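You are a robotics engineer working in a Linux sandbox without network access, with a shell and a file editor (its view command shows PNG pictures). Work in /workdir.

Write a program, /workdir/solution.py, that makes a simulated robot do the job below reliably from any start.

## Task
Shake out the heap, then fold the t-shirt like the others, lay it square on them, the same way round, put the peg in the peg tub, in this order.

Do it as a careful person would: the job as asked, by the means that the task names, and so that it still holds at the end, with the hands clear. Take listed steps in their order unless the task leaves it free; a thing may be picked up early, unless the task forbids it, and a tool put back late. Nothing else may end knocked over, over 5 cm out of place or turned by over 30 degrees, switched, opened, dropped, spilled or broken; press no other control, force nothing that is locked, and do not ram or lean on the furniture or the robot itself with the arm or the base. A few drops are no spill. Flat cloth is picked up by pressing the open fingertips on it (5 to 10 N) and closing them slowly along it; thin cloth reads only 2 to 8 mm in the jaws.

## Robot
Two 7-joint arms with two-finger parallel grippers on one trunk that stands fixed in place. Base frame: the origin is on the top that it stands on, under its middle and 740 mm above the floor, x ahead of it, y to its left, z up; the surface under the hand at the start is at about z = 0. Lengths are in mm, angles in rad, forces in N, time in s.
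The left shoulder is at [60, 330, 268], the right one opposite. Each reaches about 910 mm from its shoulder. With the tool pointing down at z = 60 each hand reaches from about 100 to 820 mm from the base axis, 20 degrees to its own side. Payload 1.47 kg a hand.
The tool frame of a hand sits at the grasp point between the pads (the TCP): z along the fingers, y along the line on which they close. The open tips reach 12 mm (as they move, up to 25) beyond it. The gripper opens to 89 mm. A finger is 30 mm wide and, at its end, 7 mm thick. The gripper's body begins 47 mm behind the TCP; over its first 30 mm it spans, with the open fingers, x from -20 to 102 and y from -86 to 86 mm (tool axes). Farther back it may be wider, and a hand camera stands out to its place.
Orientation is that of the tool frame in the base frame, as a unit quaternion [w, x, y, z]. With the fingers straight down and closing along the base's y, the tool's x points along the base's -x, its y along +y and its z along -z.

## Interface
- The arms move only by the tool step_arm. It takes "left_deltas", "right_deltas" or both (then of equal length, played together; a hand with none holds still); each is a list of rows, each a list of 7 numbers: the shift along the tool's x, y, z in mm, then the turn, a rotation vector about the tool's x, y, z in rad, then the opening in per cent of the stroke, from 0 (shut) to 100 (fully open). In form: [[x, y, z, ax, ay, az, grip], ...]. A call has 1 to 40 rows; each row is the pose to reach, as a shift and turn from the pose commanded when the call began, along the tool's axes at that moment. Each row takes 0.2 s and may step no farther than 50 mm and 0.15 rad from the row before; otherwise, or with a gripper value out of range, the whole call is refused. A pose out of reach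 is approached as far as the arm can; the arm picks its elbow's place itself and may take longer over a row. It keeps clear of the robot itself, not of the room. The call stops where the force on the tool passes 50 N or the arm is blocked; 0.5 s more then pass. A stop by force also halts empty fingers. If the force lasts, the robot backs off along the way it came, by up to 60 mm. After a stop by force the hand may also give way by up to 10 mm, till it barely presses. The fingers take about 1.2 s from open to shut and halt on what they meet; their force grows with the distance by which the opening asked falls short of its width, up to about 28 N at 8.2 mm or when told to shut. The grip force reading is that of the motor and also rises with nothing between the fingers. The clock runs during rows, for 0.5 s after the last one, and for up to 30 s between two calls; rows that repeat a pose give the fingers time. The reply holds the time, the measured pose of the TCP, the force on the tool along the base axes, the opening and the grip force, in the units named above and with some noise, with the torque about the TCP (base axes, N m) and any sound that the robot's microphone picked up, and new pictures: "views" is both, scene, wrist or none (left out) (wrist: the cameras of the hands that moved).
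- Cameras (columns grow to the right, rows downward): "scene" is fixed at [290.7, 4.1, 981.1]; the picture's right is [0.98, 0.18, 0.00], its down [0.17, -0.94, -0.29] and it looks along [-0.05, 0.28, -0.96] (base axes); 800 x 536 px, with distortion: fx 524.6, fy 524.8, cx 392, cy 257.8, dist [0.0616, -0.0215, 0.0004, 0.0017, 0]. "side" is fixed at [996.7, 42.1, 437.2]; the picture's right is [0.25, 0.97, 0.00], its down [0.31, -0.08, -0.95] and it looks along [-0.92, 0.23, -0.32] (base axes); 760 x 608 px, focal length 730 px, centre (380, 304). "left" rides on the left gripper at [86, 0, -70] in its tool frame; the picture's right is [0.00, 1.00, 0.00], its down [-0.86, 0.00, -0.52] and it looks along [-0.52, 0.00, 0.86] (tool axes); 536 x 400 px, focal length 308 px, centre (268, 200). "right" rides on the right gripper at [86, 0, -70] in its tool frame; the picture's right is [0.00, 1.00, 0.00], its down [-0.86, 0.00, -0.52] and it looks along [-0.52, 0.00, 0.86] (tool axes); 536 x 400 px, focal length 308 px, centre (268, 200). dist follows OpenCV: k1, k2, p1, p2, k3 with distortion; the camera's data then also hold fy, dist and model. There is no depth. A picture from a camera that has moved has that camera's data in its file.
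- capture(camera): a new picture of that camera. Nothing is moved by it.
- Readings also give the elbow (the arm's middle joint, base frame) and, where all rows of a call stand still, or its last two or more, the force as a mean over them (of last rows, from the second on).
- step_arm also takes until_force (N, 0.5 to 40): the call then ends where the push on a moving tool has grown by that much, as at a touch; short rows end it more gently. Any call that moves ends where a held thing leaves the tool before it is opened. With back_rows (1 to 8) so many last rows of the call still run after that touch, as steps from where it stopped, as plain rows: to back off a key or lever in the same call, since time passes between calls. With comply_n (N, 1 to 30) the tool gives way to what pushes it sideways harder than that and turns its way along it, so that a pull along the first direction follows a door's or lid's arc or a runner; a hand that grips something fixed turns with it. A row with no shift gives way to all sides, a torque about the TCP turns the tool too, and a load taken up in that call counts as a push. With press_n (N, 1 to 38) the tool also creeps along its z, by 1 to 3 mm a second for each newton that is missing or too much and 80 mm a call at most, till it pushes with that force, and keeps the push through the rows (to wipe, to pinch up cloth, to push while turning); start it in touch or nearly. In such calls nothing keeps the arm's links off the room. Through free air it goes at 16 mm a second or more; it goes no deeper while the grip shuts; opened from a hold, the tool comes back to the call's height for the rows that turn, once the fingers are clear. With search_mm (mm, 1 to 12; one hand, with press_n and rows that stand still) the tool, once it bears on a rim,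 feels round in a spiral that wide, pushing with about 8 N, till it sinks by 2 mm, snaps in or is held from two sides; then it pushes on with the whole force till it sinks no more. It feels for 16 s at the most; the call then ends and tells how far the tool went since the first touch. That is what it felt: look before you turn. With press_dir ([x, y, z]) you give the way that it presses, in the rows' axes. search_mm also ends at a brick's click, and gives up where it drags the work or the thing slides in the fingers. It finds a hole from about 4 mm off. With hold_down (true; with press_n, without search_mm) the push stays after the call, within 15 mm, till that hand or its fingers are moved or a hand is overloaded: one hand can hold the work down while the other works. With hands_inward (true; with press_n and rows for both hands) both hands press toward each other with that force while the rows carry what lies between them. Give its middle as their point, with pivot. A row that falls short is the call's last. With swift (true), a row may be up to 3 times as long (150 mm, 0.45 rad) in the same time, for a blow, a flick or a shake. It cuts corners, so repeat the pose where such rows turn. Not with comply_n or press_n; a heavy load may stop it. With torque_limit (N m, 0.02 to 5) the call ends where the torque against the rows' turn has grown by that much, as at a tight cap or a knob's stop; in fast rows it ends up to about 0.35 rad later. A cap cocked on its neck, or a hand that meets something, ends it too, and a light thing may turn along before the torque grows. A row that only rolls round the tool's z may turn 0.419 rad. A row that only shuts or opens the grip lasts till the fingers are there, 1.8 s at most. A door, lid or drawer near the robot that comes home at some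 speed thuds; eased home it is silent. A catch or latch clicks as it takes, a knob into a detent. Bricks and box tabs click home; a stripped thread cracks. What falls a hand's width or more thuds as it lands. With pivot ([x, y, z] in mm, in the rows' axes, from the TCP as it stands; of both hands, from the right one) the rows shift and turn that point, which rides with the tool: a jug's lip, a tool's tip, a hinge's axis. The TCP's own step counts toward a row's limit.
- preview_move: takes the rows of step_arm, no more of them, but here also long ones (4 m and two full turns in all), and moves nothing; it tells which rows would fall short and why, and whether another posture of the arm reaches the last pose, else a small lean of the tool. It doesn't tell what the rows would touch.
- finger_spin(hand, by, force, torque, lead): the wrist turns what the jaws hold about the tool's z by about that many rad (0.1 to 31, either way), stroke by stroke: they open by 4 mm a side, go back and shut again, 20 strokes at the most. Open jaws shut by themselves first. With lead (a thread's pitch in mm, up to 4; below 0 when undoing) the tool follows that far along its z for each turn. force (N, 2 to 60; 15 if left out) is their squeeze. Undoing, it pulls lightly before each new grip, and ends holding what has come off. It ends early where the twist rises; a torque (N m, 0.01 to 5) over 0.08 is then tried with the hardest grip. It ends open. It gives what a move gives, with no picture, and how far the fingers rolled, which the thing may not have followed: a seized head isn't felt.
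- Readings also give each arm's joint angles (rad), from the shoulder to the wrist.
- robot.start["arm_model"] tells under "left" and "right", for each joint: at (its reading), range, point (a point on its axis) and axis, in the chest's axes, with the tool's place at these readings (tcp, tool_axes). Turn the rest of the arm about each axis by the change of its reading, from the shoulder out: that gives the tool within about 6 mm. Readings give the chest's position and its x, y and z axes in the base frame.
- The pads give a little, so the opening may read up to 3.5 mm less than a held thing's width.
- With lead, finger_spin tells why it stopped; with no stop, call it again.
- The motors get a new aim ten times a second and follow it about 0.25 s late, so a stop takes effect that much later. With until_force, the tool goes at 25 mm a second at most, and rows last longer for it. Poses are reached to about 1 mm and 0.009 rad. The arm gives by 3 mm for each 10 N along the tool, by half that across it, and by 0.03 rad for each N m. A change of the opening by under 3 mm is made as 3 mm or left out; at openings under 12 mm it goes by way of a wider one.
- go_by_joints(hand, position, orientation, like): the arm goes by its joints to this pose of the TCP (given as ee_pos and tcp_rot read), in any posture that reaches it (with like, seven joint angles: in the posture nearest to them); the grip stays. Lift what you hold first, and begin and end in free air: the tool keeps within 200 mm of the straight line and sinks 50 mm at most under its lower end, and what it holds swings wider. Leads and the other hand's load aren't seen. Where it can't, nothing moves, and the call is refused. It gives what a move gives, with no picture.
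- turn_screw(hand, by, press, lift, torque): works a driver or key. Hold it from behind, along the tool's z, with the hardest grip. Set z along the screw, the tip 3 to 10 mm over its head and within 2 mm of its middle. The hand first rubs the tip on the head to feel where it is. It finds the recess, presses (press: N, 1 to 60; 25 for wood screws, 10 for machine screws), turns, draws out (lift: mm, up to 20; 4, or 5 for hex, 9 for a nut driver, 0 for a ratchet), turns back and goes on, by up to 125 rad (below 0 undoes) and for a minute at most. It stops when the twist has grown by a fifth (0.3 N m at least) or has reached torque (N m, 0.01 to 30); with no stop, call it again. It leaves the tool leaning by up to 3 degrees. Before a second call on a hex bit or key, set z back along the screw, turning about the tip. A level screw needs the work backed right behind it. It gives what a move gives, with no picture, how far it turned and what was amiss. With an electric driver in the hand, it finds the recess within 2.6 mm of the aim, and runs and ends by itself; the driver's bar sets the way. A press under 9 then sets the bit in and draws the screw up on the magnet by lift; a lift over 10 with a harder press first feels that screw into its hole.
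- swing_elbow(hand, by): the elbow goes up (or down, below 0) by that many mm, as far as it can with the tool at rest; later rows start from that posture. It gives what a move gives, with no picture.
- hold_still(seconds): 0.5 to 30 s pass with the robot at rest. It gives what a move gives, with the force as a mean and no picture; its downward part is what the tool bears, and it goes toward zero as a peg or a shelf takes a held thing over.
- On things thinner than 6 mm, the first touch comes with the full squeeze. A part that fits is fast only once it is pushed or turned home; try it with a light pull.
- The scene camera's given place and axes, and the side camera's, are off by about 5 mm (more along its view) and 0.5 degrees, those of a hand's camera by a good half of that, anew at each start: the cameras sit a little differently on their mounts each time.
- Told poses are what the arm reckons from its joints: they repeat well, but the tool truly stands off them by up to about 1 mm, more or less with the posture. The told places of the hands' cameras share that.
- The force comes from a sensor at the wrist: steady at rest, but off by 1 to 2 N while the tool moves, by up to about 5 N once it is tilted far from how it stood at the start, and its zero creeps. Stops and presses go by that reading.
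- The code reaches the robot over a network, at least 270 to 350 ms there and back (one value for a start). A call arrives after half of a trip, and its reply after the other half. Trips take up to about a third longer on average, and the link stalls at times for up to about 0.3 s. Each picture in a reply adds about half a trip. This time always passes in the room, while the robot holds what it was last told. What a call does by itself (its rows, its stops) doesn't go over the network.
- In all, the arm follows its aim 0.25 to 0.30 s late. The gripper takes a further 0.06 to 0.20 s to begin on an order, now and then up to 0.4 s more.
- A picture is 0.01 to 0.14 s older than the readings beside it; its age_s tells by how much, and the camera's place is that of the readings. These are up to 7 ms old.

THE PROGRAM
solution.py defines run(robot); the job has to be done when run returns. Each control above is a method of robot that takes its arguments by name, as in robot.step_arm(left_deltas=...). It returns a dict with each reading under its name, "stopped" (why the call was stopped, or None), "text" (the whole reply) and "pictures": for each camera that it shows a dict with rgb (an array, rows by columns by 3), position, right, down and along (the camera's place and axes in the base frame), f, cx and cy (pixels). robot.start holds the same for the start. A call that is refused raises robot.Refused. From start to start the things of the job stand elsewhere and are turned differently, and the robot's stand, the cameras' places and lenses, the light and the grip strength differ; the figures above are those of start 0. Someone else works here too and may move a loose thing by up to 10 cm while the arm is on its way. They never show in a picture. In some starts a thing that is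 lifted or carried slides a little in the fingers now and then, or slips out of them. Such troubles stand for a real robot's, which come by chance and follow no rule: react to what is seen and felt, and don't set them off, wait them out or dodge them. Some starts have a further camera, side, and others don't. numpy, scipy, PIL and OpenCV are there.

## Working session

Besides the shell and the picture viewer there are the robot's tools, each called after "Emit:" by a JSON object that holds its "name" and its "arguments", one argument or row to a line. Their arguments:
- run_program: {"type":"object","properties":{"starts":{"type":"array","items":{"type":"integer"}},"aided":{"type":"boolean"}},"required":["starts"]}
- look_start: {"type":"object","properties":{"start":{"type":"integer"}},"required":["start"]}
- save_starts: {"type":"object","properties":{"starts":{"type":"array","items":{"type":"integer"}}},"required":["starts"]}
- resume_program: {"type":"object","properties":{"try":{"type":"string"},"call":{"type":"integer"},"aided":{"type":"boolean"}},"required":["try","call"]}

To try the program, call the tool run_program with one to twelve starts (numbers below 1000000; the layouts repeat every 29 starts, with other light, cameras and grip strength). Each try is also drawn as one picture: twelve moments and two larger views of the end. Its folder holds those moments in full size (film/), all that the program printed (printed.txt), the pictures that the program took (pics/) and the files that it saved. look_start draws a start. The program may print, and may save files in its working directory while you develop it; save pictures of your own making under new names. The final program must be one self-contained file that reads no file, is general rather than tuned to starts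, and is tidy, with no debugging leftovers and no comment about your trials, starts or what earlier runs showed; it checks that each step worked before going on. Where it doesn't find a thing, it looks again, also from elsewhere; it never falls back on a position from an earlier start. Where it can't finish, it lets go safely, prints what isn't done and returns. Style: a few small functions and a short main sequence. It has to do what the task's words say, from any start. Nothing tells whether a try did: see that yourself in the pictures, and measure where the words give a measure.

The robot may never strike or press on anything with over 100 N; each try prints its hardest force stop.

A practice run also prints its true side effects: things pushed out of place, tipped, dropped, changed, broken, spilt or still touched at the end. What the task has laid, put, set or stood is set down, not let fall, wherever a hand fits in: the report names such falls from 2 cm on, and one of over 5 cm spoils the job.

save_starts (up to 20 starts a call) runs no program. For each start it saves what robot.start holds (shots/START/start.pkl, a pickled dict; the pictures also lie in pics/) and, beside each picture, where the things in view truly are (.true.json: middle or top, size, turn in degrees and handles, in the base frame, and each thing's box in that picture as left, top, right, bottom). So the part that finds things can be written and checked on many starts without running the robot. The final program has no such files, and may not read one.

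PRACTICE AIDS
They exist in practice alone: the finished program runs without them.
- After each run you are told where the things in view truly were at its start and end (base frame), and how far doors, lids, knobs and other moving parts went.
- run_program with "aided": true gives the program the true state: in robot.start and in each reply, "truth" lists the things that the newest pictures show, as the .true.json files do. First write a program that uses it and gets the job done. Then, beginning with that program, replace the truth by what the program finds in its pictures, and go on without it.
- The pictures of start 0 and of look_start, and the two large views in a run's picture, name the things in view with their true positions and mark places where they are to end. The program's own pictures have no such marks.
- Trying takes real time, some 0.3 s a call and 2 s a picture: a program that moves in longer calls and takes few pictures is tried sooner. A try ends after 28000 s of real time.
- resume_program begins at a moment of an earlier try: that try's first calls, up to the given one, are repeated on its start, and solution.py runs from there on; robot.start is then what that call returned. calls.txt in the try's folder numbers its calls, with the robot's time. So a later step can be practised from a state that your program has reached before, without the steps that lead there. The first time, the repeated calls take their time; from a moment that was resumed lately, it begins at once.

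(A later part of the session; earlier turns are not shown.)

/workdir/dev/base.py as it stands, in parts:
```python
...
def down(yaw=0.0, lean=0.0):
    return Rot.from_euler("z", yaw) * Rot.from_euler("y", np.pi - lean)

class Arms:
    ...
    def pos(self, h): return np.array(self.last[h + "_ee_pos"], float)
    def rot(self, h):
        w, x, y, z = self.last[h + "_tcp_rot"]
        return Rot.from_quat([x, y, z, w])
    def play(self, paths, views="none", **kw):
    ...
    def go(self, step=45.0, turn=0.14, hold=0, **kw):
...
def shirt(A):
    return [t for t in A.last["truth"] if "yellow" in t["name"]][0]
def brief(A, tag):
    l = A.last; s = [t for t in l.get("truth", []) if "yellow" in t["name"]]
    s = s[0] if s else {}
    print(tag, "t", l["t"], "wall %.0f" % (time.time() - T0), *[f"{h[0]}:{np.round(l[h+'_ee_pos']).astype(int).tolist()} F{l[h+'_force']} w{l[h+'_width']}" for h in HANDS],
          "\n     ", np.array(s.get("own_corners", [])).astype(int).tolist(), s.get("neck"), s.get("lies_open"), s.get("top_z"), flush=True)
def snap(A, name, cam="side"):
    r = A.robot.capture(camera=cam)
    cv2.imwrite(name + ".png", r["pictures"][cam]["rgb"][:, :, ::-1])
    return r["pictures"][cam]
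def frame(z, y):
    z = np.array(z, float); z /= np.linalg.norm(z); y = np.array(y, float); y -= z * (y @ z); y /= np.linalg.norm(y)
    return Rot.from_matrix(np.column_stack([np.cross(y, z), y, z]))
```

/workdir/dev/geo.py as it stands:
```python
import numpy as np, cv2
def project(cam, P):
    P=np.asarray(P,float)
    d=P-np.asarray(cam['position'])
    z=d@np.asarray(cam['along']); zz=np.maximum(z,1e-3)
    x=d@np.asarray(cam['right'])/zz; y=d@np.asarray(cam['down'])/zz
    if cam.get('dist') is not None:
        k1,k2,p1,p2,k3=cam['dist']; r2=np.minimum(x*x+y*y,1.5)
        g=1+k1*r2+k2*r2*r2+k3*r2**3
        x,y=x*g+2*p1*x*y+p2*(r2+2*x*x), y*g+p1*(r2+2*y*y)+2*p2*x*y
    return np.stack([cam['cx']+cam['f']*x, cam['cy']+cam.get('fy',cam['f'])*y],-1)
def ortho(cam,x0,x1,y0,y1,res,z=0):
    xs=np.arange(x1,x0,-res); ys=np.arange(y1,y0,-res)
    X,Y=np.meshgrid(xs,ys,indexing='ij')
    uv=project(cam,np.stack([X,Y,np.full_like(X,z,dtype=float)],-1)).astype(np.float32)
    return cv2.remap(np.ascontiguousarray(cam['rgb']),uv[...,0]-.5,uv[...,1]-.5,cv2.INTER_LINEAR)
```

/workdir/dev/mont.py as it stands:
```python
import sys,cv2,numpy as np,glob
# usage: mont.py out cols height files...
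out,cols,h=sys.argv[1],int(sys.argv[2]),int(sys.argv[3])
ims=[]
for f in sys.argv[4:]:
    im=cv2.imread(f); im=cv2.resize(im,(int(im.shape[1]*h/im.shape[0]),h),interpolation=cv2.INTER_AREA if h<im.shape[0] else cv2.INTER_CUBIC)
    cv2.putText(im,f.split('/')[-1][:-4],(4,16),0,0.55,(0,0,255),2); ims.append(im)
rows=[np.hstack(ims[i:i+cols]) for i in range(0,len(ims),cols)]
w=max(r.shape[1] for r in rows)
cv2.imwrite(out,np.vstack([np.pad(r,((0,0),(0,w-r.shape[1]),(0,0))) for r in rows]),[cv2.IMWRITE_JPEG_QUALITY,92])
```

```bash
cd /workdir
cat > dev/e3.py <<'E'
def run(robot):
    A = Arms(robot)
    A.go(left=([330, 400, 300],), right=([330, 40, 495], down(-np.pi/2)), hold=2); brief(A, "turned")
    oc = np.array(shirt(A)["own_corners"]); ax = A.pos("right")
    d = oc[1] - ax
    a = np.arctan2(d[1], d[0]); print(a)
    yaw = (-np.pi/2 + (np.pi/2 - a) - .5) % (2*np.pi) + .5 - 2*np.pi
    A.go(right=[(None, down(y)) for y in np.linspace(-np.pi/2, yaw, 4)[1:]], hold=4); brief(A, "turned")
    oc = np.array(shirt(A)["own_corners"])
    R = frame([0, -1, -0.5], [1, 0, 0])
    A.go(left=(oc[1] + [0, 150, 70], R, 70), views="wrist"); brief(A, "pre")
    oc = np.array(shirt(A)["own_corners"])
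    A.go(left=(oc[1] + [0, 5, 5], R, 70), views="wrist", step=25); snap(A, "a0")
    A.go(left=(None, None, 0)); brief(A, "got")
    A.go(left=([330, 200, 480], frame([0, -1, -2], [1, 0, 0])), right=([330, -10, 480], frame([0, 1, -2], [-1, 0, 0])), hold=2); brief(A, "spread"); snap(A, "a1")
    for w in (115, 125, 135):
        A.go(left=([330, 95 + w, 480],), right=([330, 95 - w, 480],), hold=3); brief(A, "spread")
        if abs(A.last["left_force"][1] - A.last["right_force"][1]) > 2.5: break
    w -= 3
    A.play({h: [(np.array([330 + dx, 95 + s * w, 480 + dz]), A.rot(h), 0) for dx, dz in ((80, 0), (80, 0), (-60, 0), (-60, 0), (80, 0), (80, 0), (-60, 0), (-60, 0), (0, 0), (0, 0), (0,0))] for h, s in (("left", 1), ("right", -1))}, swift=True); brief(A, "shaken")
    snap(A, "a2")
    A.go(**{h: [([x, 95 + s * w, z],) for x, z in ((480, 400), (480, 330), (140, 40))] for h, s in (("left", 1), ("right", -1))}, step=35); brief(A, "laid"); snap(A, "a3")
    if A.pos("left")[2] > 100: return
    A.go(left=(None, None, 40), right=(None, None, 40))
    A.go(left=[(A.pos("left") + [0, 30, 60],), ([300, 480, 300], down(-1.5))], right=[(A.pos("right") + [0, -30, 60],), ([350, 95, 320], down(-np.pi, -.54), 100)], views="both"); brief(A, "look")
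E
cat dev/base.py dev/e3.py > solution.py
```

```text
(no output)
```

Emit:
{"name": "resume_program", "arguments": {
  "try": "004_start6",
  "call": 17,
  "aided": true
}}

```text
start 6: the program ran to its end; ended at 74 s after 14 calls; force stops 0; side effects: baby tee is still touched; picture: runs/007_start6/film.png
truly, at the start (base frame, mm): yellow t-shirt middle [328.0, 122.0, 32.0], its own corners (two of the hem, then the upper outer ends) [[383.0, 158.0, 2.0], [344.0, 143.0, 2.0], [249.0, 171.0, 4.0], [364.0, 30.0, 1.0]], the middle of its top edge [248.0, 77.0, 9.0], 25% lying open; peg middle [480.0, 417.0, 8.0], turned -108.0 degrees; peg tub top [285.0, 461.0, 4.0], turned 66.0 degrees; peg tub middle [285.0, 461.0, 25.0], turned 66.0 degrees; folded teal t-shirt middle [333.0, -168.0, 30.0], turned 54.0 degrees; folded pink t-shirt middle [325.0, -170.0, 10.0], turned 52.0 degrees
truly, at the end (base frame, mm): yellow t-shirt middle [355.0, 109.0, 25.0], its own corners (two of the hem, then the upper outer ends) [[219.0, -5.0, 90.0], [221.0, 216.0, 99.0], [393.0, 239.0, 1.0], [446.0, -38.0, 11.0]], the middle of its top edge [478.0, 111.0, 1.0], 69% lying open; peg middle [480.0, 417.0, 8.0], turned -108.0 degrees; peg tub top [285.0, 461.0, 4.0], turned 66.0 degrees; folded teal t-shirt middle [333.0, -168.0, 30.0], turned 54.0 degrees; folded pink t-shirt middle [325.0, -170.0, 10.0], turned 52.0 degrees; peg tub middle [285.0, 461.0, 25.0], turned 66.0 degrees; washing basket middle [8.0, 584.0, 38.0], turned -21.0 degrees
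turned t 44.1 wall 19 l:[329, 400, 300] F[-0.1, -0.6, 0.2] w88.7 r:[330, 40, 495] F[0.0, 0.1, -0.5] w2.0 
      [[330, 31, 470], [341, -17, 264], [352, 129, 79], [251, 52, 207]] [338.0, 28.0, 111.0] 0.14 478.0
-1.374407815950002
turned t 50.6 wall 48 l:[329, 401, 300] F[-0.2, -0.6, 0.3] w88.7 r:[330, 40, 495] F[-0.1, -0.1, -0.5] w2.0 
      [[332, 51, 470], [323, 102, 263], [299, -42, 75], [404, 20, 207]] [323.0, 59.0, 111.0] 0.14 479.0
pre t 52.6 wall 56 l:[323, 251, 332] F[-0.1, -0.8, 0.1] w62.1 r:[330, 40, 495] F[0.0, -0.1, -0.5] w2.0 
      [[332, 50, 470], [327, 101, 263], [292, -38, 75], [402, 15, 206]] [323.0, 59.0, 111.0] 0.14 479.0
got t 57.8 wall 75 l:[327, 107, 269] F[0.0, -0.8, 0.3] w2.7 r:[330, 40, 495] F[0.0, -0.1, -0.5] w2.0 
      [[332, 50, 470], [327, 98, 261], [297, -39, 75], [405, 11, 208]] [328.0, 59.0, 110.0] 0.14 479.0
spread t 60.3 wall 87 l:[330, 200, 480] F[-0.2, -0.9, -0.2] w2.7 r:[331, -10, 480] F[-0.2, -1.0, -1.1] w2.0 
      [[331, 11, 462], [330, 198, 468], [376, 215, 194], [374, -2, 189]] [291.0, 132.0, 151.0] 0.18 488.0
spread t 62.4 wall 95 l:[330, 210, 479] F[0.0, -1.5, -0.1] w2.7 r:[330, -20, 480] F[-0.2, -0.5, -0.9] w2.0 
      [[330, 1, 462], [329, 208, 467], [338, 225, 189], [363, -6, 191]] [292.0, 123.0, 154.0] 0.17 487.0
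spread t 64.1 wall 101 l:[330, 220, 480] F[0.0, -2.7, -0.3] w2.7 r:[330, -30, 480] F[-0.2, 0.8, -0.9] w2.0 
      [[330, -9, 462], [330, 218, 469], [310, 235, 192], [376, -20, 194]] [299.0, 123.0, 151.0] 0.18 481.0
shaken t 67.2 wall 119 l:[330, 217, 480] F[-0.1, -1.8, -0.6] w2.7 r:[330, -27, 480] F[-0.4, 0.0, -0.9] w2.0 
      [[330, -6, 463], [330, 215, 469], [396, 237, 199], [446, -13, 211]] [387.0, 120.0, 153.0] 0.27 481.0
   TEXT ['left hand out of reach, approached as far as the arm can: row 17 (row 17: joint 2, 4 at its end (1 is at the shoulder); short by 4.0 mm and 0.0 rad)']
laid t 73.4 wall 153 l:[222, 217, 110] F[0.2, -1.8, -0.2] w2.7 r:[218, -27, 107] F[-0.4, 0.0, -0.7] w2.0 
      [[218, -6, 90], [220, 215, 99], [393, 239, 1], [446, -38, 11]] [478.0, 111.0, 1.0] 0.69 112.0
```

```bash
cd /workdir; python3 dev/mont.py v/a.jpg 3 440 runs/007_start6/a{1,2,3}.png; tail -3 runs/007_start6/calls.txt
```

```text
29 67.5 s capture
30 73.4 s step_arm
31 74.0 s capture
```

View /workdir/v/a.jpg

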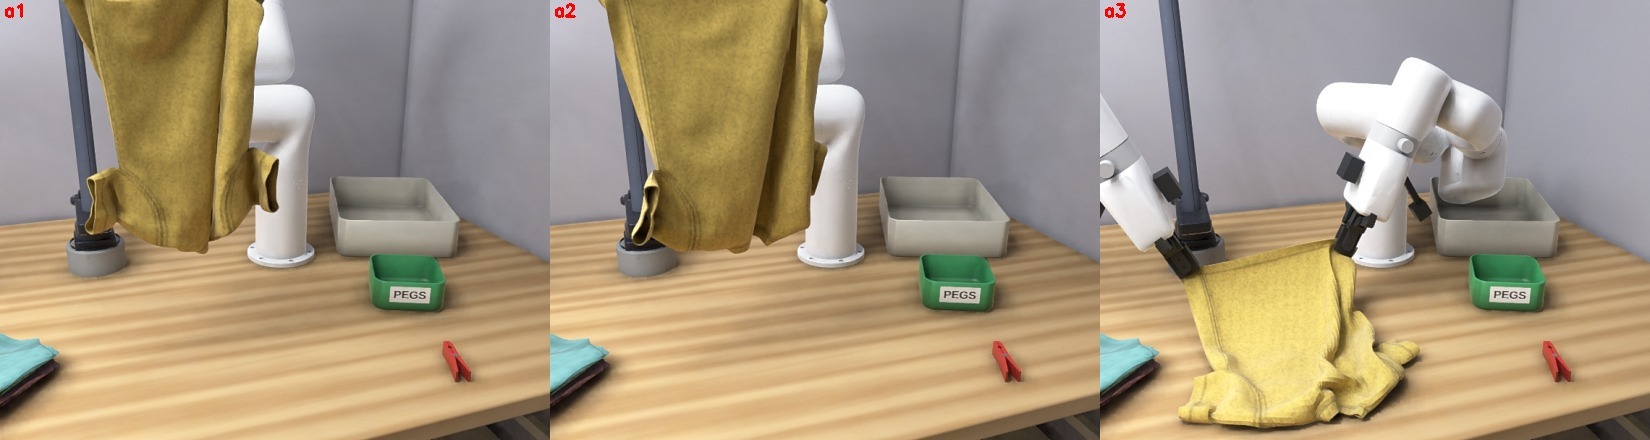

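```bash
cd /workdir
cat >> dev/base.py <<'E'
def pinch2(A, pts, opening=50, force=7):
    A.go(**{h: [([*xy, 90], R, opening), ([*xy, 40],)] for h, (xy, R) in pts.items()})
    A.go(**{h: ([*xy, 29],) for h, (xy, R) in pts.items()}, step=6)
    A.play({h: [(A.pos(h), A.rot(h), g) for g in [opening] * 4 + list(np.linspace(opening, 0, 8)) + [0] * 2] for h in pts}, press_n=force); brief(A, "pinched")
def look(A, name, xy=(330, 100), h="right", z=380):
    A.go(**{h: ([*xy, z], down(-np.pi + .01, -.54), 100)}, views="wrist", hold=1); brief(A, "look")
    cv2.imwrite(name + ".png", A.last["pictures"][h]["rgb"][:, :, ::-1])
E
cat > dev/e4.py <<'E'
def run(robot):
    A = Arms(robot)
    A.go(left=(A.pos("left") + [10, -5, -10], down(-np.pi/2, .2)), right=(A.pos("right") + [10, 0, -40],))
    A.go(left=(None, None, 40), right=(None, None, 40))
    A.go(left=[(A.pos("left") + [30, 0, 80],), ([380, 430, 300], down(-1.5))], right=[(A.pos("right") + [0, -30, 80],), ([300, -30, 300],)])
    print(A.last["text"])
    look(A, "a0")
    oc = np.array(shirt(A)["own_corners"])[:, :2]; c = oc[2:].mean(0)
    pinch2(A, dict(left=(oc[2] + [0, -8], down(-np.pi/2)), right=(oc[3] + [0, 8], down(-np.pi * 1.5))))
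    snap(A, "a1")
    A.go(left=([380, 240, 150],), right=([380, -40, 150],))
    A.go(left=([330, 240, 450],), right=([330, -40, 450],), hold=2); brief(A, "up")
    for w in (150, 160, 170, 180, 190):
        A.go(left=([330, 100 + w, 450],), right=([330, 100 - w, 450],), hold=3); brief(A, "spread")
        if abs(A.last["left_force"][1] - A.last["right_force"][1]) > 2.5: break
    w -= 3
    snap(A, "a2")
    A.go(**{h: [([x, 100 + s * w, z],) for x, z in ((220, 420), (180, 340), (500, 36))] for h, s in (("left", 1), ("right", -1))}, step=35); brief(A, "laid"); snap(A, "a3")
    if A.pos("left")[2] > 100: return
    A.go(left=(None, None, 40), right=(None, None, 40))
    A.go(left=[(A.pos("left") + [0, 0, 80],), ([380, 430, 300],)], right=[(A.pos("right") + [0, 0, 80],), ([380, 0, 300],)])
    look(A, "a4")
E
cat dev/base.py dev/e4.py > solution.py
```

```text
(no output)
```

Emit:
{"name": "resume_program", "arguments": {
  "try": "007_start6",
  "call": 31,
  "aided": true
}}

```text
start 6: the program ran to its end; ended at 126 s after 21 calls; force stops 0; side effects: none; picture: runs/008_start6/film.png
truly, at the start (base frame, mm): yellow t-shirt middle [328.0, 122.0, 32.0], its own corners (two of the hem, then the upper outer ends) [[383.0, 158.0, 2.0], [344.0, 143.0, 2.0], [249.0, 171.0, 4.0], [364.0, 30.0, 1.0]], the middle of its top edge [248.0, 77.0, 9.0], 25% lying open; peg middle [480.0, 417.0, 8.0], turned -108.0 degrees; peg tub top [285.0, 461.0, 4.0], turned 66.0 degrees; peg tub middle [285.0, 461.0, 25.0], turned 66.0 degrees; folded teal t-shirt middle [333.0, -168.0, 30.0], turned 54.0 degrees; folded pink t-shirt middle [325.0, -170.0, 10.0], turned 52.0 degrees
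truly, at the end (base frame, mm): yellow t-shirt middle [437.0, 114.0, 8.0], its own corners (two of the hem, then the upper outer ends) [[270.0, 16.0, 2.0], [295.0, 254.0, 2.0], [501.0, 294.0, 12.0], [512.0, -91.0, 5.0]], the middle of its top edge [455.0, 103.0, 2.0], 71% lying open; peg middle [480.0, 417.0, 8.0], turned -108.0 degrees; peg tub top [285.0, 461.0, 4.0], turned 66.0 degrees; peg tub middle [285.0, 461.0, 25.0], turned 66.0 degrees; folded teal t-shirt middle [333.0, -168.0, 30.0], turned 54.0 degrees
_ft_torque: [0.18, -0.05, -0.02]
right_width: 36.0
right_grasp_force: 0.1
right_joint angles: [0.859, -0.585, -0.11, 2.489, 0.34, 0.932, 2.164]
right_elbow: [-13.0, -423.0, 540.9]
left joints allow a turn about the tool's z of: [4.712, -1.571]
right joints allow a turn about the tool's z of: [1.047, -6.283]
chest position: [-0.2, -0.2, 268.0]
chest axes: [[1.0, 0.0, 0.0], [0.0, 1.0, 0.0], [0.0, 0.0, 1.0]]
look t 83.7 wall 164 l:[379, 429, 301] F[0.1, -0.6, 0.2] w35.5 r:[330, 101, 380] F[0.3, 0.3, 0.7] w88.4 
      [[252, 15, 7], [192, 209, 36], [393, 239, 1], [445, -38, 11]] [478.0, 111.0, 1.0] 0.72 46.0
pinched t 98.7 wall 240 l:[394, 230, 28] F[1.4, -0.3, 6.7] w7.7 r:[446, -28, 27] F[-1.6, -0.1, 6.9] w3.2 
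      [[259, 11, 8], [195, 202, 37], [393, 239, 4], [446, -35, 9]] [478.0, 111.0, 2.0] 0.7 47.0
up t 103.6 wall 270 l:[331, 239, 450] F[0.3, -0.5, -0.3] w7.1 r:[329, -41, 450] F[-0.2, 0.2, -0.3] w3.2 
      [[317, 11, 169], [340, 244, 209], [330, 247, 426], [330, -47, 433]] [399.0, 99.0, 319.0] 0.27 447.0
spread t 105.3 wall 279 l:[330, 250, 450] F[0.3, -0.7, -0.3] w7.1 r:[330, -49, 450] F[-0.2, 0.3, 0.0] w3.2 
      [[312, 12, 170], [338, 247, 208], [329, 258, 426], [331, -56, 432]] [399.0, 101.0, 328.0] 0.28 447.0
spread t 106.9 wall 288 l:[330, 260, 450] F[0.3, -0.8, 0.1] w7.1 r:[330, -60, 450] F[-0.3, 0.4, 0.0] w3.2 
      [[306, 11, 174], [335, 248, 207], [329, 269, 426], [330, -67, 432]] [393.0, 101.0, 337.0] 0.27 446.0
spread t 108.6 wall 297 l:[330, 269, 450] F[0.2, -0.8, -0.1] w7.1 r:[330, -70, 450] F[-0.1, 0.4, 0.0] w3.2 
      [[311, 10, 176], [330, 251, 207], [330, 278, 425], [331, -77, 432]] [385.0, 100.0, 343.0] 0.26 446.0
spread t 110.3 wall 306 l:[329, 281, 450] F[0.4, -0.8, 0.0] w7.1 r:[330, -80, 449] F[-0.1, 0.4, -0.1] w3.2 
      [[323, 11, 181], [329, 251, 209], [329, 289, 426], [331, -87, 431]] [352.0, 99.0, 344.0] 0.18 447.0
spread t 112.0 wall 316 l:[330, 290, 450] F[0.1, -1.3, -0.2] w7.1 r:[330, -90, 450] F[-0.1, 1.0, -0.1] w3.2 
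      [[327, 8, 190], [330, 246, 215], [329, 298, 426], [331, -97, 432]] [350.0, 99.0, 355.0] 0.15 447.0
laid t 117.5 wall 348 l:[501, 288, 36] F[-0.1, -0.9, 0.4] w7.1 r:[501, -87, 36] F[-0.3, 0.6, 0.1] w3.2 
      [[270, 16, 2], [295, 254, 2], [500, 296, 12], [501, -93, 18]] [455.0, 103.0, 2.0] 0.7 33.0
look t 125.8 wall 371 l:[379, 430, 300] F[0.2, -0.4, 0.0] w35.2 r:[330, 99, 379] F[0.3, 0.3, 0.6] w88.7 
      [[270, 16, 2], [295, 254, 2], [501, 294, 12], [512, -91, 5]] [455.0, 103.0, 2.0] 0.71 24.0
```

```bash
cd /workdir; python3 dev/mont.py v/a.jpg 2 500 runs/008_start6/a{0,2,3,4}.png
```

```text
(no output)
```

View /workdir/v/a.jpg

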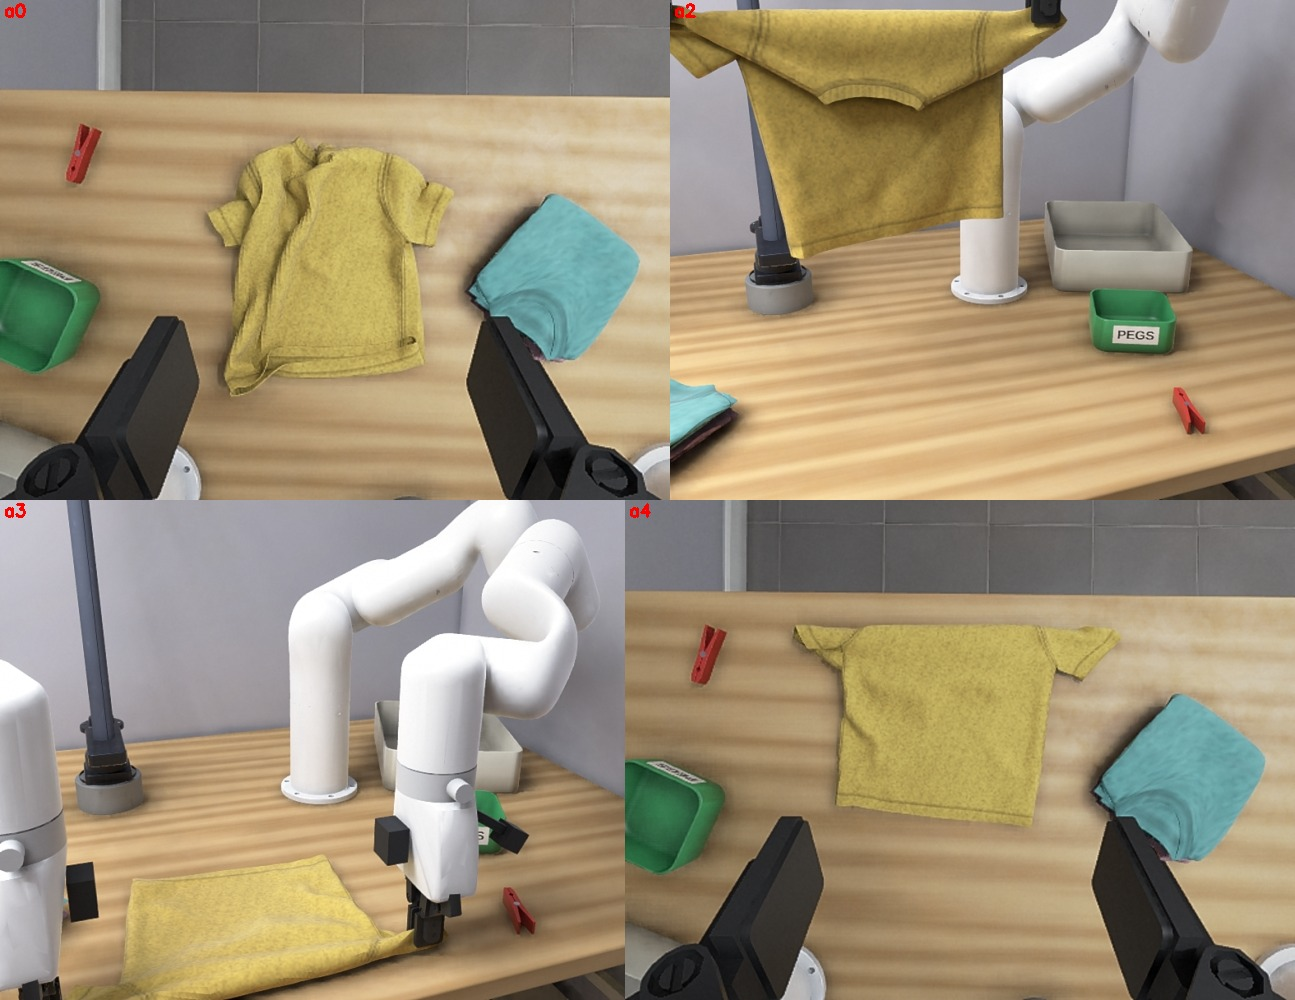

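```bash
cd /workdir
cat > dev/e4.py <<'E'
def run(robot):
    A = Arms(robot)
    oc = np.array(shirt(A)["own_corners"])[:, :2]
    pinch2(A, dict(left=(oc[1] + [12, -9], down(-np.pi/2)), right=(oc[0] + [12, 9], down(-np.pi * 1.5))), opening=40)
    snap(A, "a0")
    A.go(left=[([380, 215, 200],), ([330, 210, 450],)], right=[([380, -5, 200],), ([330, -10, 450],)], hold=2); brief(A, "up")
    for w in (114, 118, 122, 126):
        A.go(left=([330, 100 + w, 450],), right=([330, 100 - w, 450],), hold=3); brief(A, "spread")
        if abs(A.last["left_force"][1] - A.last["right_force"][1]) > 2.0: break
    w -= 2
    snap(A, "a1")
    A.go(**{h: [([x, 100 + s * w, z],) for x, z in ((200, 420), (170, 350), (500, 36))] for h, s in (("left", 1), ("right", -1))}, step=35); brief(A, "laid"); snap(A, "a2")
    if A.pos("left")[2] > 100: return
    A.go(left=(None, None, 30), right=(None, None, 30))
    A.go(left=[(A.pos("left") + [0, 0, 80],), ([380, 430, 300],)], right=[(A.pos("right") + [0, 0, 80],), ([380, 0, 300],)])
    look(A, "a3", z=300)
E
cat dev/base.py dev/e4.py > solution.py; tail -1 runs/008_start6/calls.txt
```

```text
52 125.8 s step_arm
```

Emit:
{"name": "resume_program", "arguments": {
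  "try": "008_start6",
  "call": 52,
  "aided": true
}}

```text
start 6: the program ran to its end; ended at 164 s after 13 calls; force stops 0; side effects: none; picture: runs/009_start6/film.png
truly, at the start (base frame, mm): yellow t-shirt middle [328.0, 122.0, 32.0], its own corners (two of the hem, then the upper outer ends) [[383.0, 158.0, 2.0], [344.0, 143.0, 2.0], [249.0, 171.0, 4.0], [364.0, 30.0, 1.0]], the middle of its top edge [248.0, 77.0, 9.0], 25% lying open; peg middle [480.0, 417.0, 8.0], turned -108.0 degrees; peg tub top [285.0, 461.0, 4.0], turned 66.0 degrees; peg tub middle [285.0, 461.0, 25.0], turned 66.0 degrees; folded teal t-shirt middle [333.0, -168.0, 30.0], turned 54.0 degrees; folded pink t-shirt middle [325.0, -170.0, 10.0], turned 52.0 degrees
truly, at the end (base frame, mm): yellow t-shirt middle [350.0, 94.0, 5.0], its own corners (two of the hem, then the upper outer ends) [[520.0, -26.0, 16.0], [525.0, 209.0, 10.0], [258.0, 277.0, 13.0], [253.0, -88.0, 10.0]], the middle of its top edge [199.0, 94.0, 3.0], 94% lying open; peg middle [480.0, 417.0, 8.0], turned -108.0 degrees; peg tub top [285.0, 461.0, 4.0], turned 66.0 degrees; peg tub middle [285.0, 461.0, 25.0], turned 66.0 degrees; folded teal t-shirt middle [333.0, -168.0, 30.0], turned 54.0 degrees; folded pink t-shirt middle [325.0, -170.0, 10.0], turned 52.0 degrees
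pinched t 141.8 wall 265 l:[308, 244, 27] F[0.0, 1.1, 6.5] w6.0 r:[285, 28, 27] F[0.8, -0.1, 6.8] w6.8 
      [[283, 15, 5], [307, 244, 12], [498, 294, 12], [507, -89, 6]] [455.0, 105.0, 2.0] 0.68 25.0
up t 145.8 wall 289 l:[330, 210, 447] F[0.1, -0.3, -0.1] w2.7 r:[330, -9, 446] F[-0.1, 0.2, -0.1] w4.8 
      [[329, -22, 424], [329, 209, 431], [311, 254, 164], [291, -49, 169]] [330.0, 90.0, 106.0] 0.16 443.0
spread t 147.5 wall 296 l:[330, 214, 450] F[0.1, -0.5, -0.1] w2.7 r:[330, -13, 450] F[-0.1, 0.5, -0.1] w4.8 
      [[329, -26, 428], [329, 214, 434], [343, 257, 165], [310, -58, 170]] [326.0, 88.0, 111.0] 0.16 446.0
spread t 149.2 wall 302 l:[330, 218, 451] F[0.1, -1.3, -0.1] w2.7 r:[330, -18, 450] F[-0.2, 1.1, -0.2] w4.8 
      [[329, -31, 427], [329, 218, 435], [337, 256, 166], [305, -57, 170]] [329.0, 89.0, 113.0] 0.14 446.0
laid t 154.9 wall 328 l:[499, 216, 36] F[0.2, -0.8, 0.4] w2.7 r:[500, -17, 36] F[-0.1, 0.4, -0.2] w4.8 
      [[499, -29, 14], [498, 215, 21], [257, 277, 13], [253, -88, 11]] [199.0, 94.0, 3.0] 0.87 31.0
look t 163.3 wall 348 l:[381, 430, 300] F[0.0, -0.3, 0.4] w26.9 r:[331, 100, 299] F[0.3, 0.4, 0.5] w88.7 
      [[520, -26, 16], [525, 209, 10], [258, 277, 13], [253, -88, 10]] [199.0, 94.0, 3.0] 0.94 25.0
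```

```bash
cd /workdir; python3 dev/mont.py v/a.jpg 2 500 runs/009_start6/a{0,1,2,3}.png; tail -1 runs/009_start6/calls.txt
```

```text
65 163.3 s step_arm
```

View /workdir/v/a.jpg

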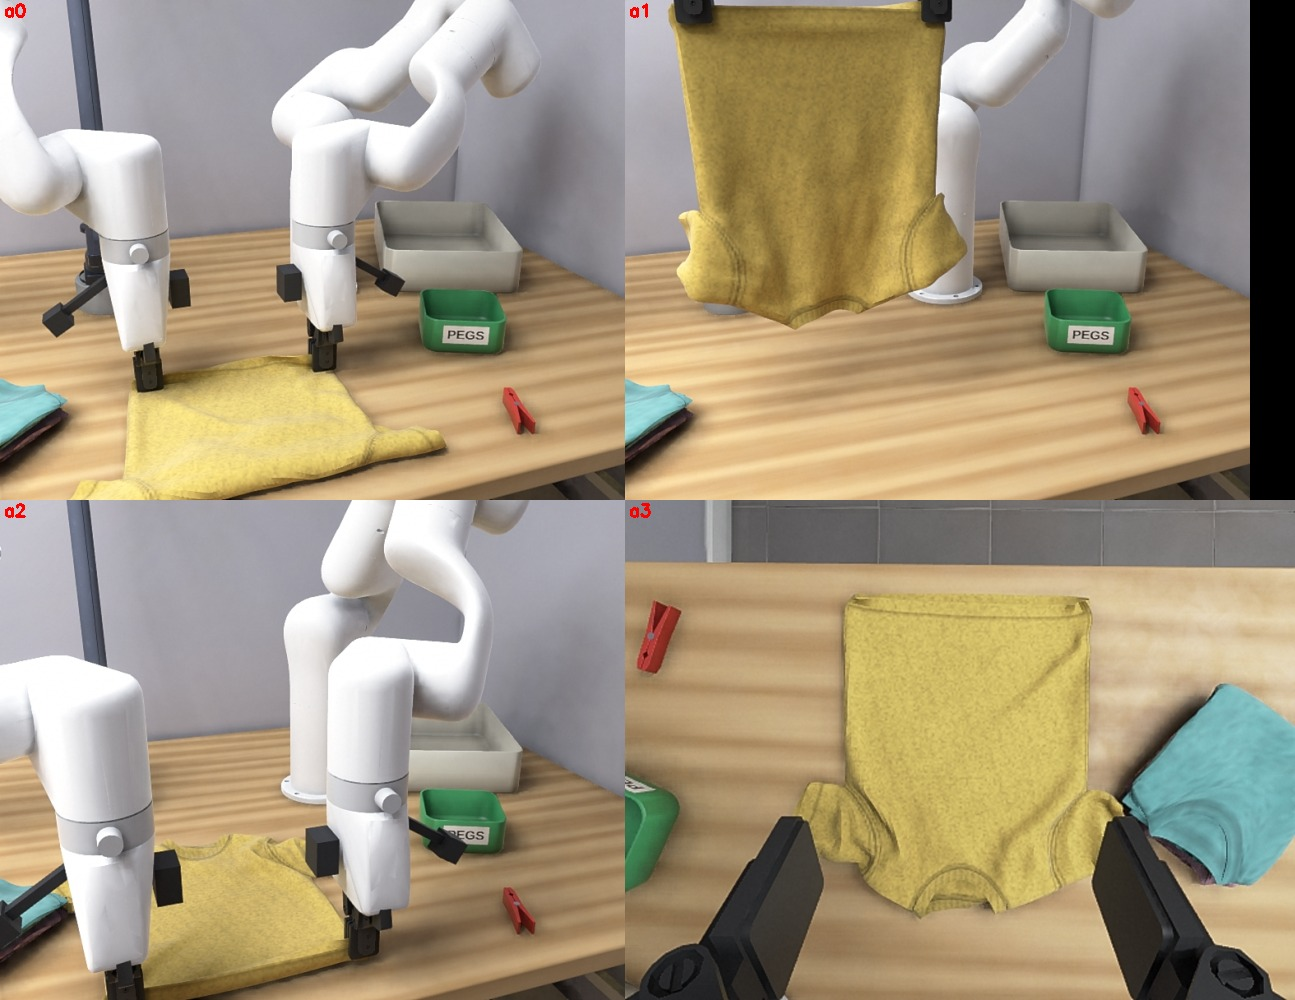

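```bash
cd /workdir
cat > dev/orth.py <<'E'
import sys,json; sys.path.insert(0,'/workdir/dev')
from geo import *
# orth.py out x0 x1 y0 y1 res z files...
def load(f):
    c=json.load(open(f[:-4]+'.json')); c['rgb']=cv2.imread(f); return c
def grid(im,x0,x1,y0,y1,res):
    for x in range(int(np.ceil(x0/50))*50,int(x1),50):
        for y in range(int(np.ceil(y0/50))*50,int(y1),50):
            cv2.drawMarker(im,(int((y1-y)/res),int((x1-x)/res)),(255,0,0),cv2.MARKER_CROSS,5)
        cv2.putText(im,str(x),(0,int((x1-x)/res)+4),0,.4,(255,0,0),1)
    for y in range(int(np.ceil(y0/50))*50,int(y1),50): cv2.putText(im,str(y),(int((y1-y)/res)-10,10),0,.4,(255,0,0),1)
    return im
if __name__=='__main__':
    x0,x1,y0,y1,res,z=map(float,sys.argv[2:8])
    ims=[grid(ortho(load(f),x0,x1,y0,y1,res,z),x0,x1,y0,y1,res) for f in sys.argv[8:]]
    n=max(1,1900//ims[0].shape[1])
    if len(ims)>n:
        while len(ims)%n: ims.append(0*ims[0])
    cv2.imwrite(sys.argv[1],np.vstack([np.hstack(ims[i:i+n]) for i in range(0,len(ims),n)]),[cv2.IMWRITE_JPEG_QUALITY,92])
E
python3 dev/orth.py v/a.jpg 160 560 -140 330 0.6 5 $(ls runs/009_start6/pics/*right.png | tail -1)
```

```text
(no output)
```

View /workdir/v/a.jpg

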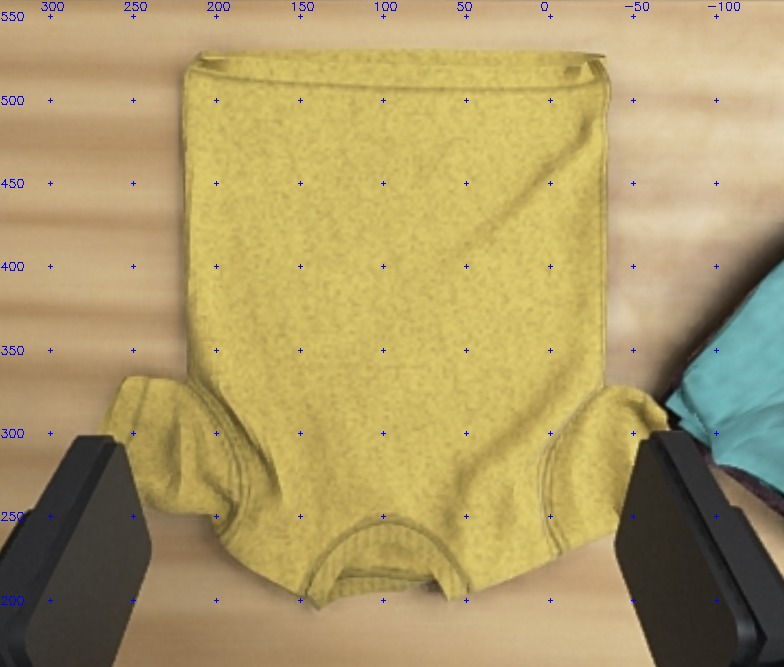

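```bash
cd /workdir; cat >> dev/base.py <<'E'
def arc(A, moves, height, n=10, end=8):
    """moves: hand -> (xy, lean vector)"""
    paths = {}
    for h, (xy, lean) in moves.items():
        p0, r0 = A.pos(h), A.rot(h); paths[h] = []
        for k in range(1, n + 1):
            a = np.pi * k / n; s = (1 - np.cos(a)) / 2
            R = Rot.from_rotvec(np.array(lean) * k / n) * r0
            tip = np.array([*(p0[:2] + (np.array(xy) - p0[:2]) * s), 2 + height * np.sin(a) + end * s])
            paths[h].append((tip - R.apply([0, 0, 25]), R, 0))
    A.play(paths)
E
cat > dev/e4.py <<'E'
def fold1(A, p, q, height, lean, name):
    pinch2(A, dict(right=(p, down(-np.pi))), opening=36)
    arc(A, dict(right=(q, lean)), height); brief(A, "over"); snap(A, name)
    A.go(right=(None, None, 25))
    A.go(right=(A.pos("right") - A.rot("right").apply([0, 0, 70]),))
def run(robot):
    A = Arms(robot)
    fold1(A, (300, 250), (300, 92), 60, [0, 0, 0], "a0")
    look(A, "b0", z=300, xy=(300, 92))
    fold1(A, (510, 208), (510, 134), 22, [0, 0, 0], "a1")
    look(A, "b1", z=300, xy=(300, 92))
    fold1(A, (510, -24), (510, 50), 22, [-0.6, 0, 0], "a2")
    look(A, "b2", z=300, xy=(300, 92))
    fold1(A, (295, -55), (295, 81), 55, [-0.6, 0, 0], "a3")
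    look(A, "b3", z=300, xy=(300, 92))
E
cat dev/base.py dev/e4.py > solution.py
```

```text
(no output)
```

Emit:
{"name": "resume_program", "arguments": {
  "try": "009_start6",
  "call": 65,
  "aided": true
}}

```text
start 6: the program ran to its end; ended at 246 s after 32 calls; force stops 0; side effects: none; picture: runs/010_start6/film.png
truly, at the start (base frame, mm): yellow t-shirt middle [328.0, 122.0, 32.0], its own corners (two of the hem, then the upper outer ends) [[383.0, 158.0, 2.0], [344.0, 143.0, 2.0], [249.0, 171.0, 4.0], [364.0, 30.0, 1.0]], the middle of its top edge [248.0, 77.0, 9.0], 25% lying open; peg middle [480.0, 417.0, 8.0], turned -108.0 degrees; peg tub top [285.0, 461.0, 4.0], turned 66.0 degrees; peg tub middle [285.0, 461.0, 25.0], turned 66.0 degrees; folded teal t-shirt middle [333.0, -168.0, 30.0], turned 54.0 degrees; folded pink t-shirt middle [325.0, -170.0, 10.0], turned 52.0 degrees
truly, at the end (base frame, mm): yellow t-shirt middle [353.0, 94.0, 9.0], its own corners (two of the hem, then the upper outer ends) [[506.0, 58.0, 7.0], [526.0, 121.0, 7.0], [286.0, 120.0, 24.0], [286.0, 67.0, 37.0]], the middle of its top edge [199.0, 115.0, 2.0], 52% lying open; peg middle [480.0, 417.0, 8.0], turned -108.0 degrees; peg tub top [285.0, 461.0, 4.0], turned 66.0 degrees; peg tub middle [285.0, 461.0, 25.0], turned 66.0 degrees; folded teal t-shirt middle [317.0, -179.0, 30.0], turned 35.0 degrees; folded pink t-shirt middle [335.0, -202.0, 10.0], turned 47.0 degrees
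.6, 0.4, 6.7] w3.6 
      [[517, -22, 16], [524, 212, 10], [275, 280, 12], [252, -88, 9]] [199.0, 101.0, 3.0] 0.93 21.0
over t 174.9 wall 203 l:[381, 430, 300] F[0.1, -0.3, 0.4] w26.9 r:[299, 90, 31] F[0.8, 0.1, 2.6] w3.6 
      [[517, -22, 16], [522, 144, 10], [277, 109, 27], [252, -88, 9]] [198.0, 100.0, 3.0] 0.68 38.0
look t 180.3 wall 224 l:[381, 430, 300] F[0.1, -0.3, 0.3] w26.9 r:[300, 94, 300] F[0.3, 0.3, 0.5] w88.7 
      [[515, -22, 16], [521, 145, 9], [279, 105, 31], [254, -87, 9]] [196.0, 109.0, 4.0] 0.71 37.0
pinched t 189.9 wall 231 l:[381, 430, 300] F[0.2, -0.3, 0.3] w26.9 r:[511, 207, 24] F[-1.4, -3.5, 8.1] w0.0 
      [[515, -22, 16], [521, 145, 9], [279, 105, 31], [254, -87, 9]] [196.0, 109.0, 4.0] 0.71 37.0
over t 192.8 wall 238 l:[381, 430, 300] F[0.1, -0.4, 0.3] w26.9 r:[509, 134, 32] F[0.0, 0.6, 1.4] w0.0 
      [[515, -22, 16], [519, 132, 3], [278, 105, 31], [254, -87, 9]] [196.0, 109.0, 4.0] 0.69 37.0
look t 198.8 wall 258 l:[381, 430, 300] F[0.0, -0.3, 0.4] w26.9 r:[300, 93, 300] F[0.4, 0.5, 0.6] w88.4 
      [[512, -26, 16], [521, 124, 7], [280, 106, 31], [254, -87, 9]] [196.0, 109.0, 4.0] 0.69 38.0
pinched t 212.8 wall 304 l:[381, 430, 300] F[0.1, -0.1, 0.4] w26.9 r:[511, -22, 27] F[0.2, 1.7, 6.6] w4.4 
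      [[516, -22, 15], [526, 119, 7], [283, 104, 31], [254, -88, 9]] [198.0, 110.0, 4.0] 0.69 38.0
over t 215.7 wall 320 l:[381, 430, 300] F[0.1, -0.1, 0.5] w26.9 r:[510, 62, 27] F[-0.4, 1.6, 6.3] w4.1 
      [[514, 55, 18], [527, 118, 7], [283, 104, 31], [264, -81, 9]] [199.0, 110.0, 4.0] 0.6 38.0
   TEXT ['right hand out of reach, approached as far as the arm can: row 2 (row 2: the arm is stretched; short by 20.0 mm and 0.0 rad)']
look t 222.7 wall 348 l:[381, 430, 300] F[-0.1, -0.2, 0.6] w26.9 r:[299, 92, 299] F[0.3, 0.5, 0.6] w88.7 
      [[514, 58, 19], [526, 121, 7], [283, 104, 31], [264, -81, 9]] [199.0, 110.0, 4.0] 0.61 38.0
pinched t 236.3 wall 427 l:[381, 430, 300] F[-0.1, -0.2, 0.6] w26.9 r:[296, -54, 28] F[-0.2, 0.1, 6.9] w4.4 
      [[508, 54, 20], [526, 120, 7], [285, 101, 31], [269, -75, 8]] [200.0, 105.0, 4.0] 0.63 38.0
over t 239.2 wall 445 l:[381, 430, 300] F[-0.1, -0.2, 0.6] w26.9 r:[296, 95, 30] F[0.1, 1.0, 8.6] w4.1 
      [[506, 58, 7], [526, 121, 7], [287, 106, 15], [286, 65, 29]] [199.0, 107.0, 2.0] 0.51 35.0
look t 246.1 wall 479 l:[381, 430, 300] F[0.0, -0.2, 0.6] w26.9 r:[301, 92, 300] F[0.2, 0.3, 0.5] w88.7 
      [[506, 58, 7], [526, 121, 7], [286, 120, 24], [286, 67, 37]] [199.0, 115.0, 2.0] 0.52 37.0
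```

```bash
cd /workdir; R=runs/010_start6; python3 dev/orth.py v/b.jpg 160 560 -100 300 0.9 10 $(ls $R/pics/*right.png | tail -4); python3 dev/mont.py v/c.jpg 4 355 $R/a{0,1,2,3}.png; python3 -c "
import cv2,numpy as np
a,b=cv2.imread('v/b.jpg'),cv2.imread('v/c.jpg'); w=min(a.shape[1],b.shape[1]); cv2.imwrite('v/a.jpg',np.vstack([a[:,:w],b[:,:w]]))"; tail -1 $R/calls.txt
```

```text
97 246.1 s step_arm
```

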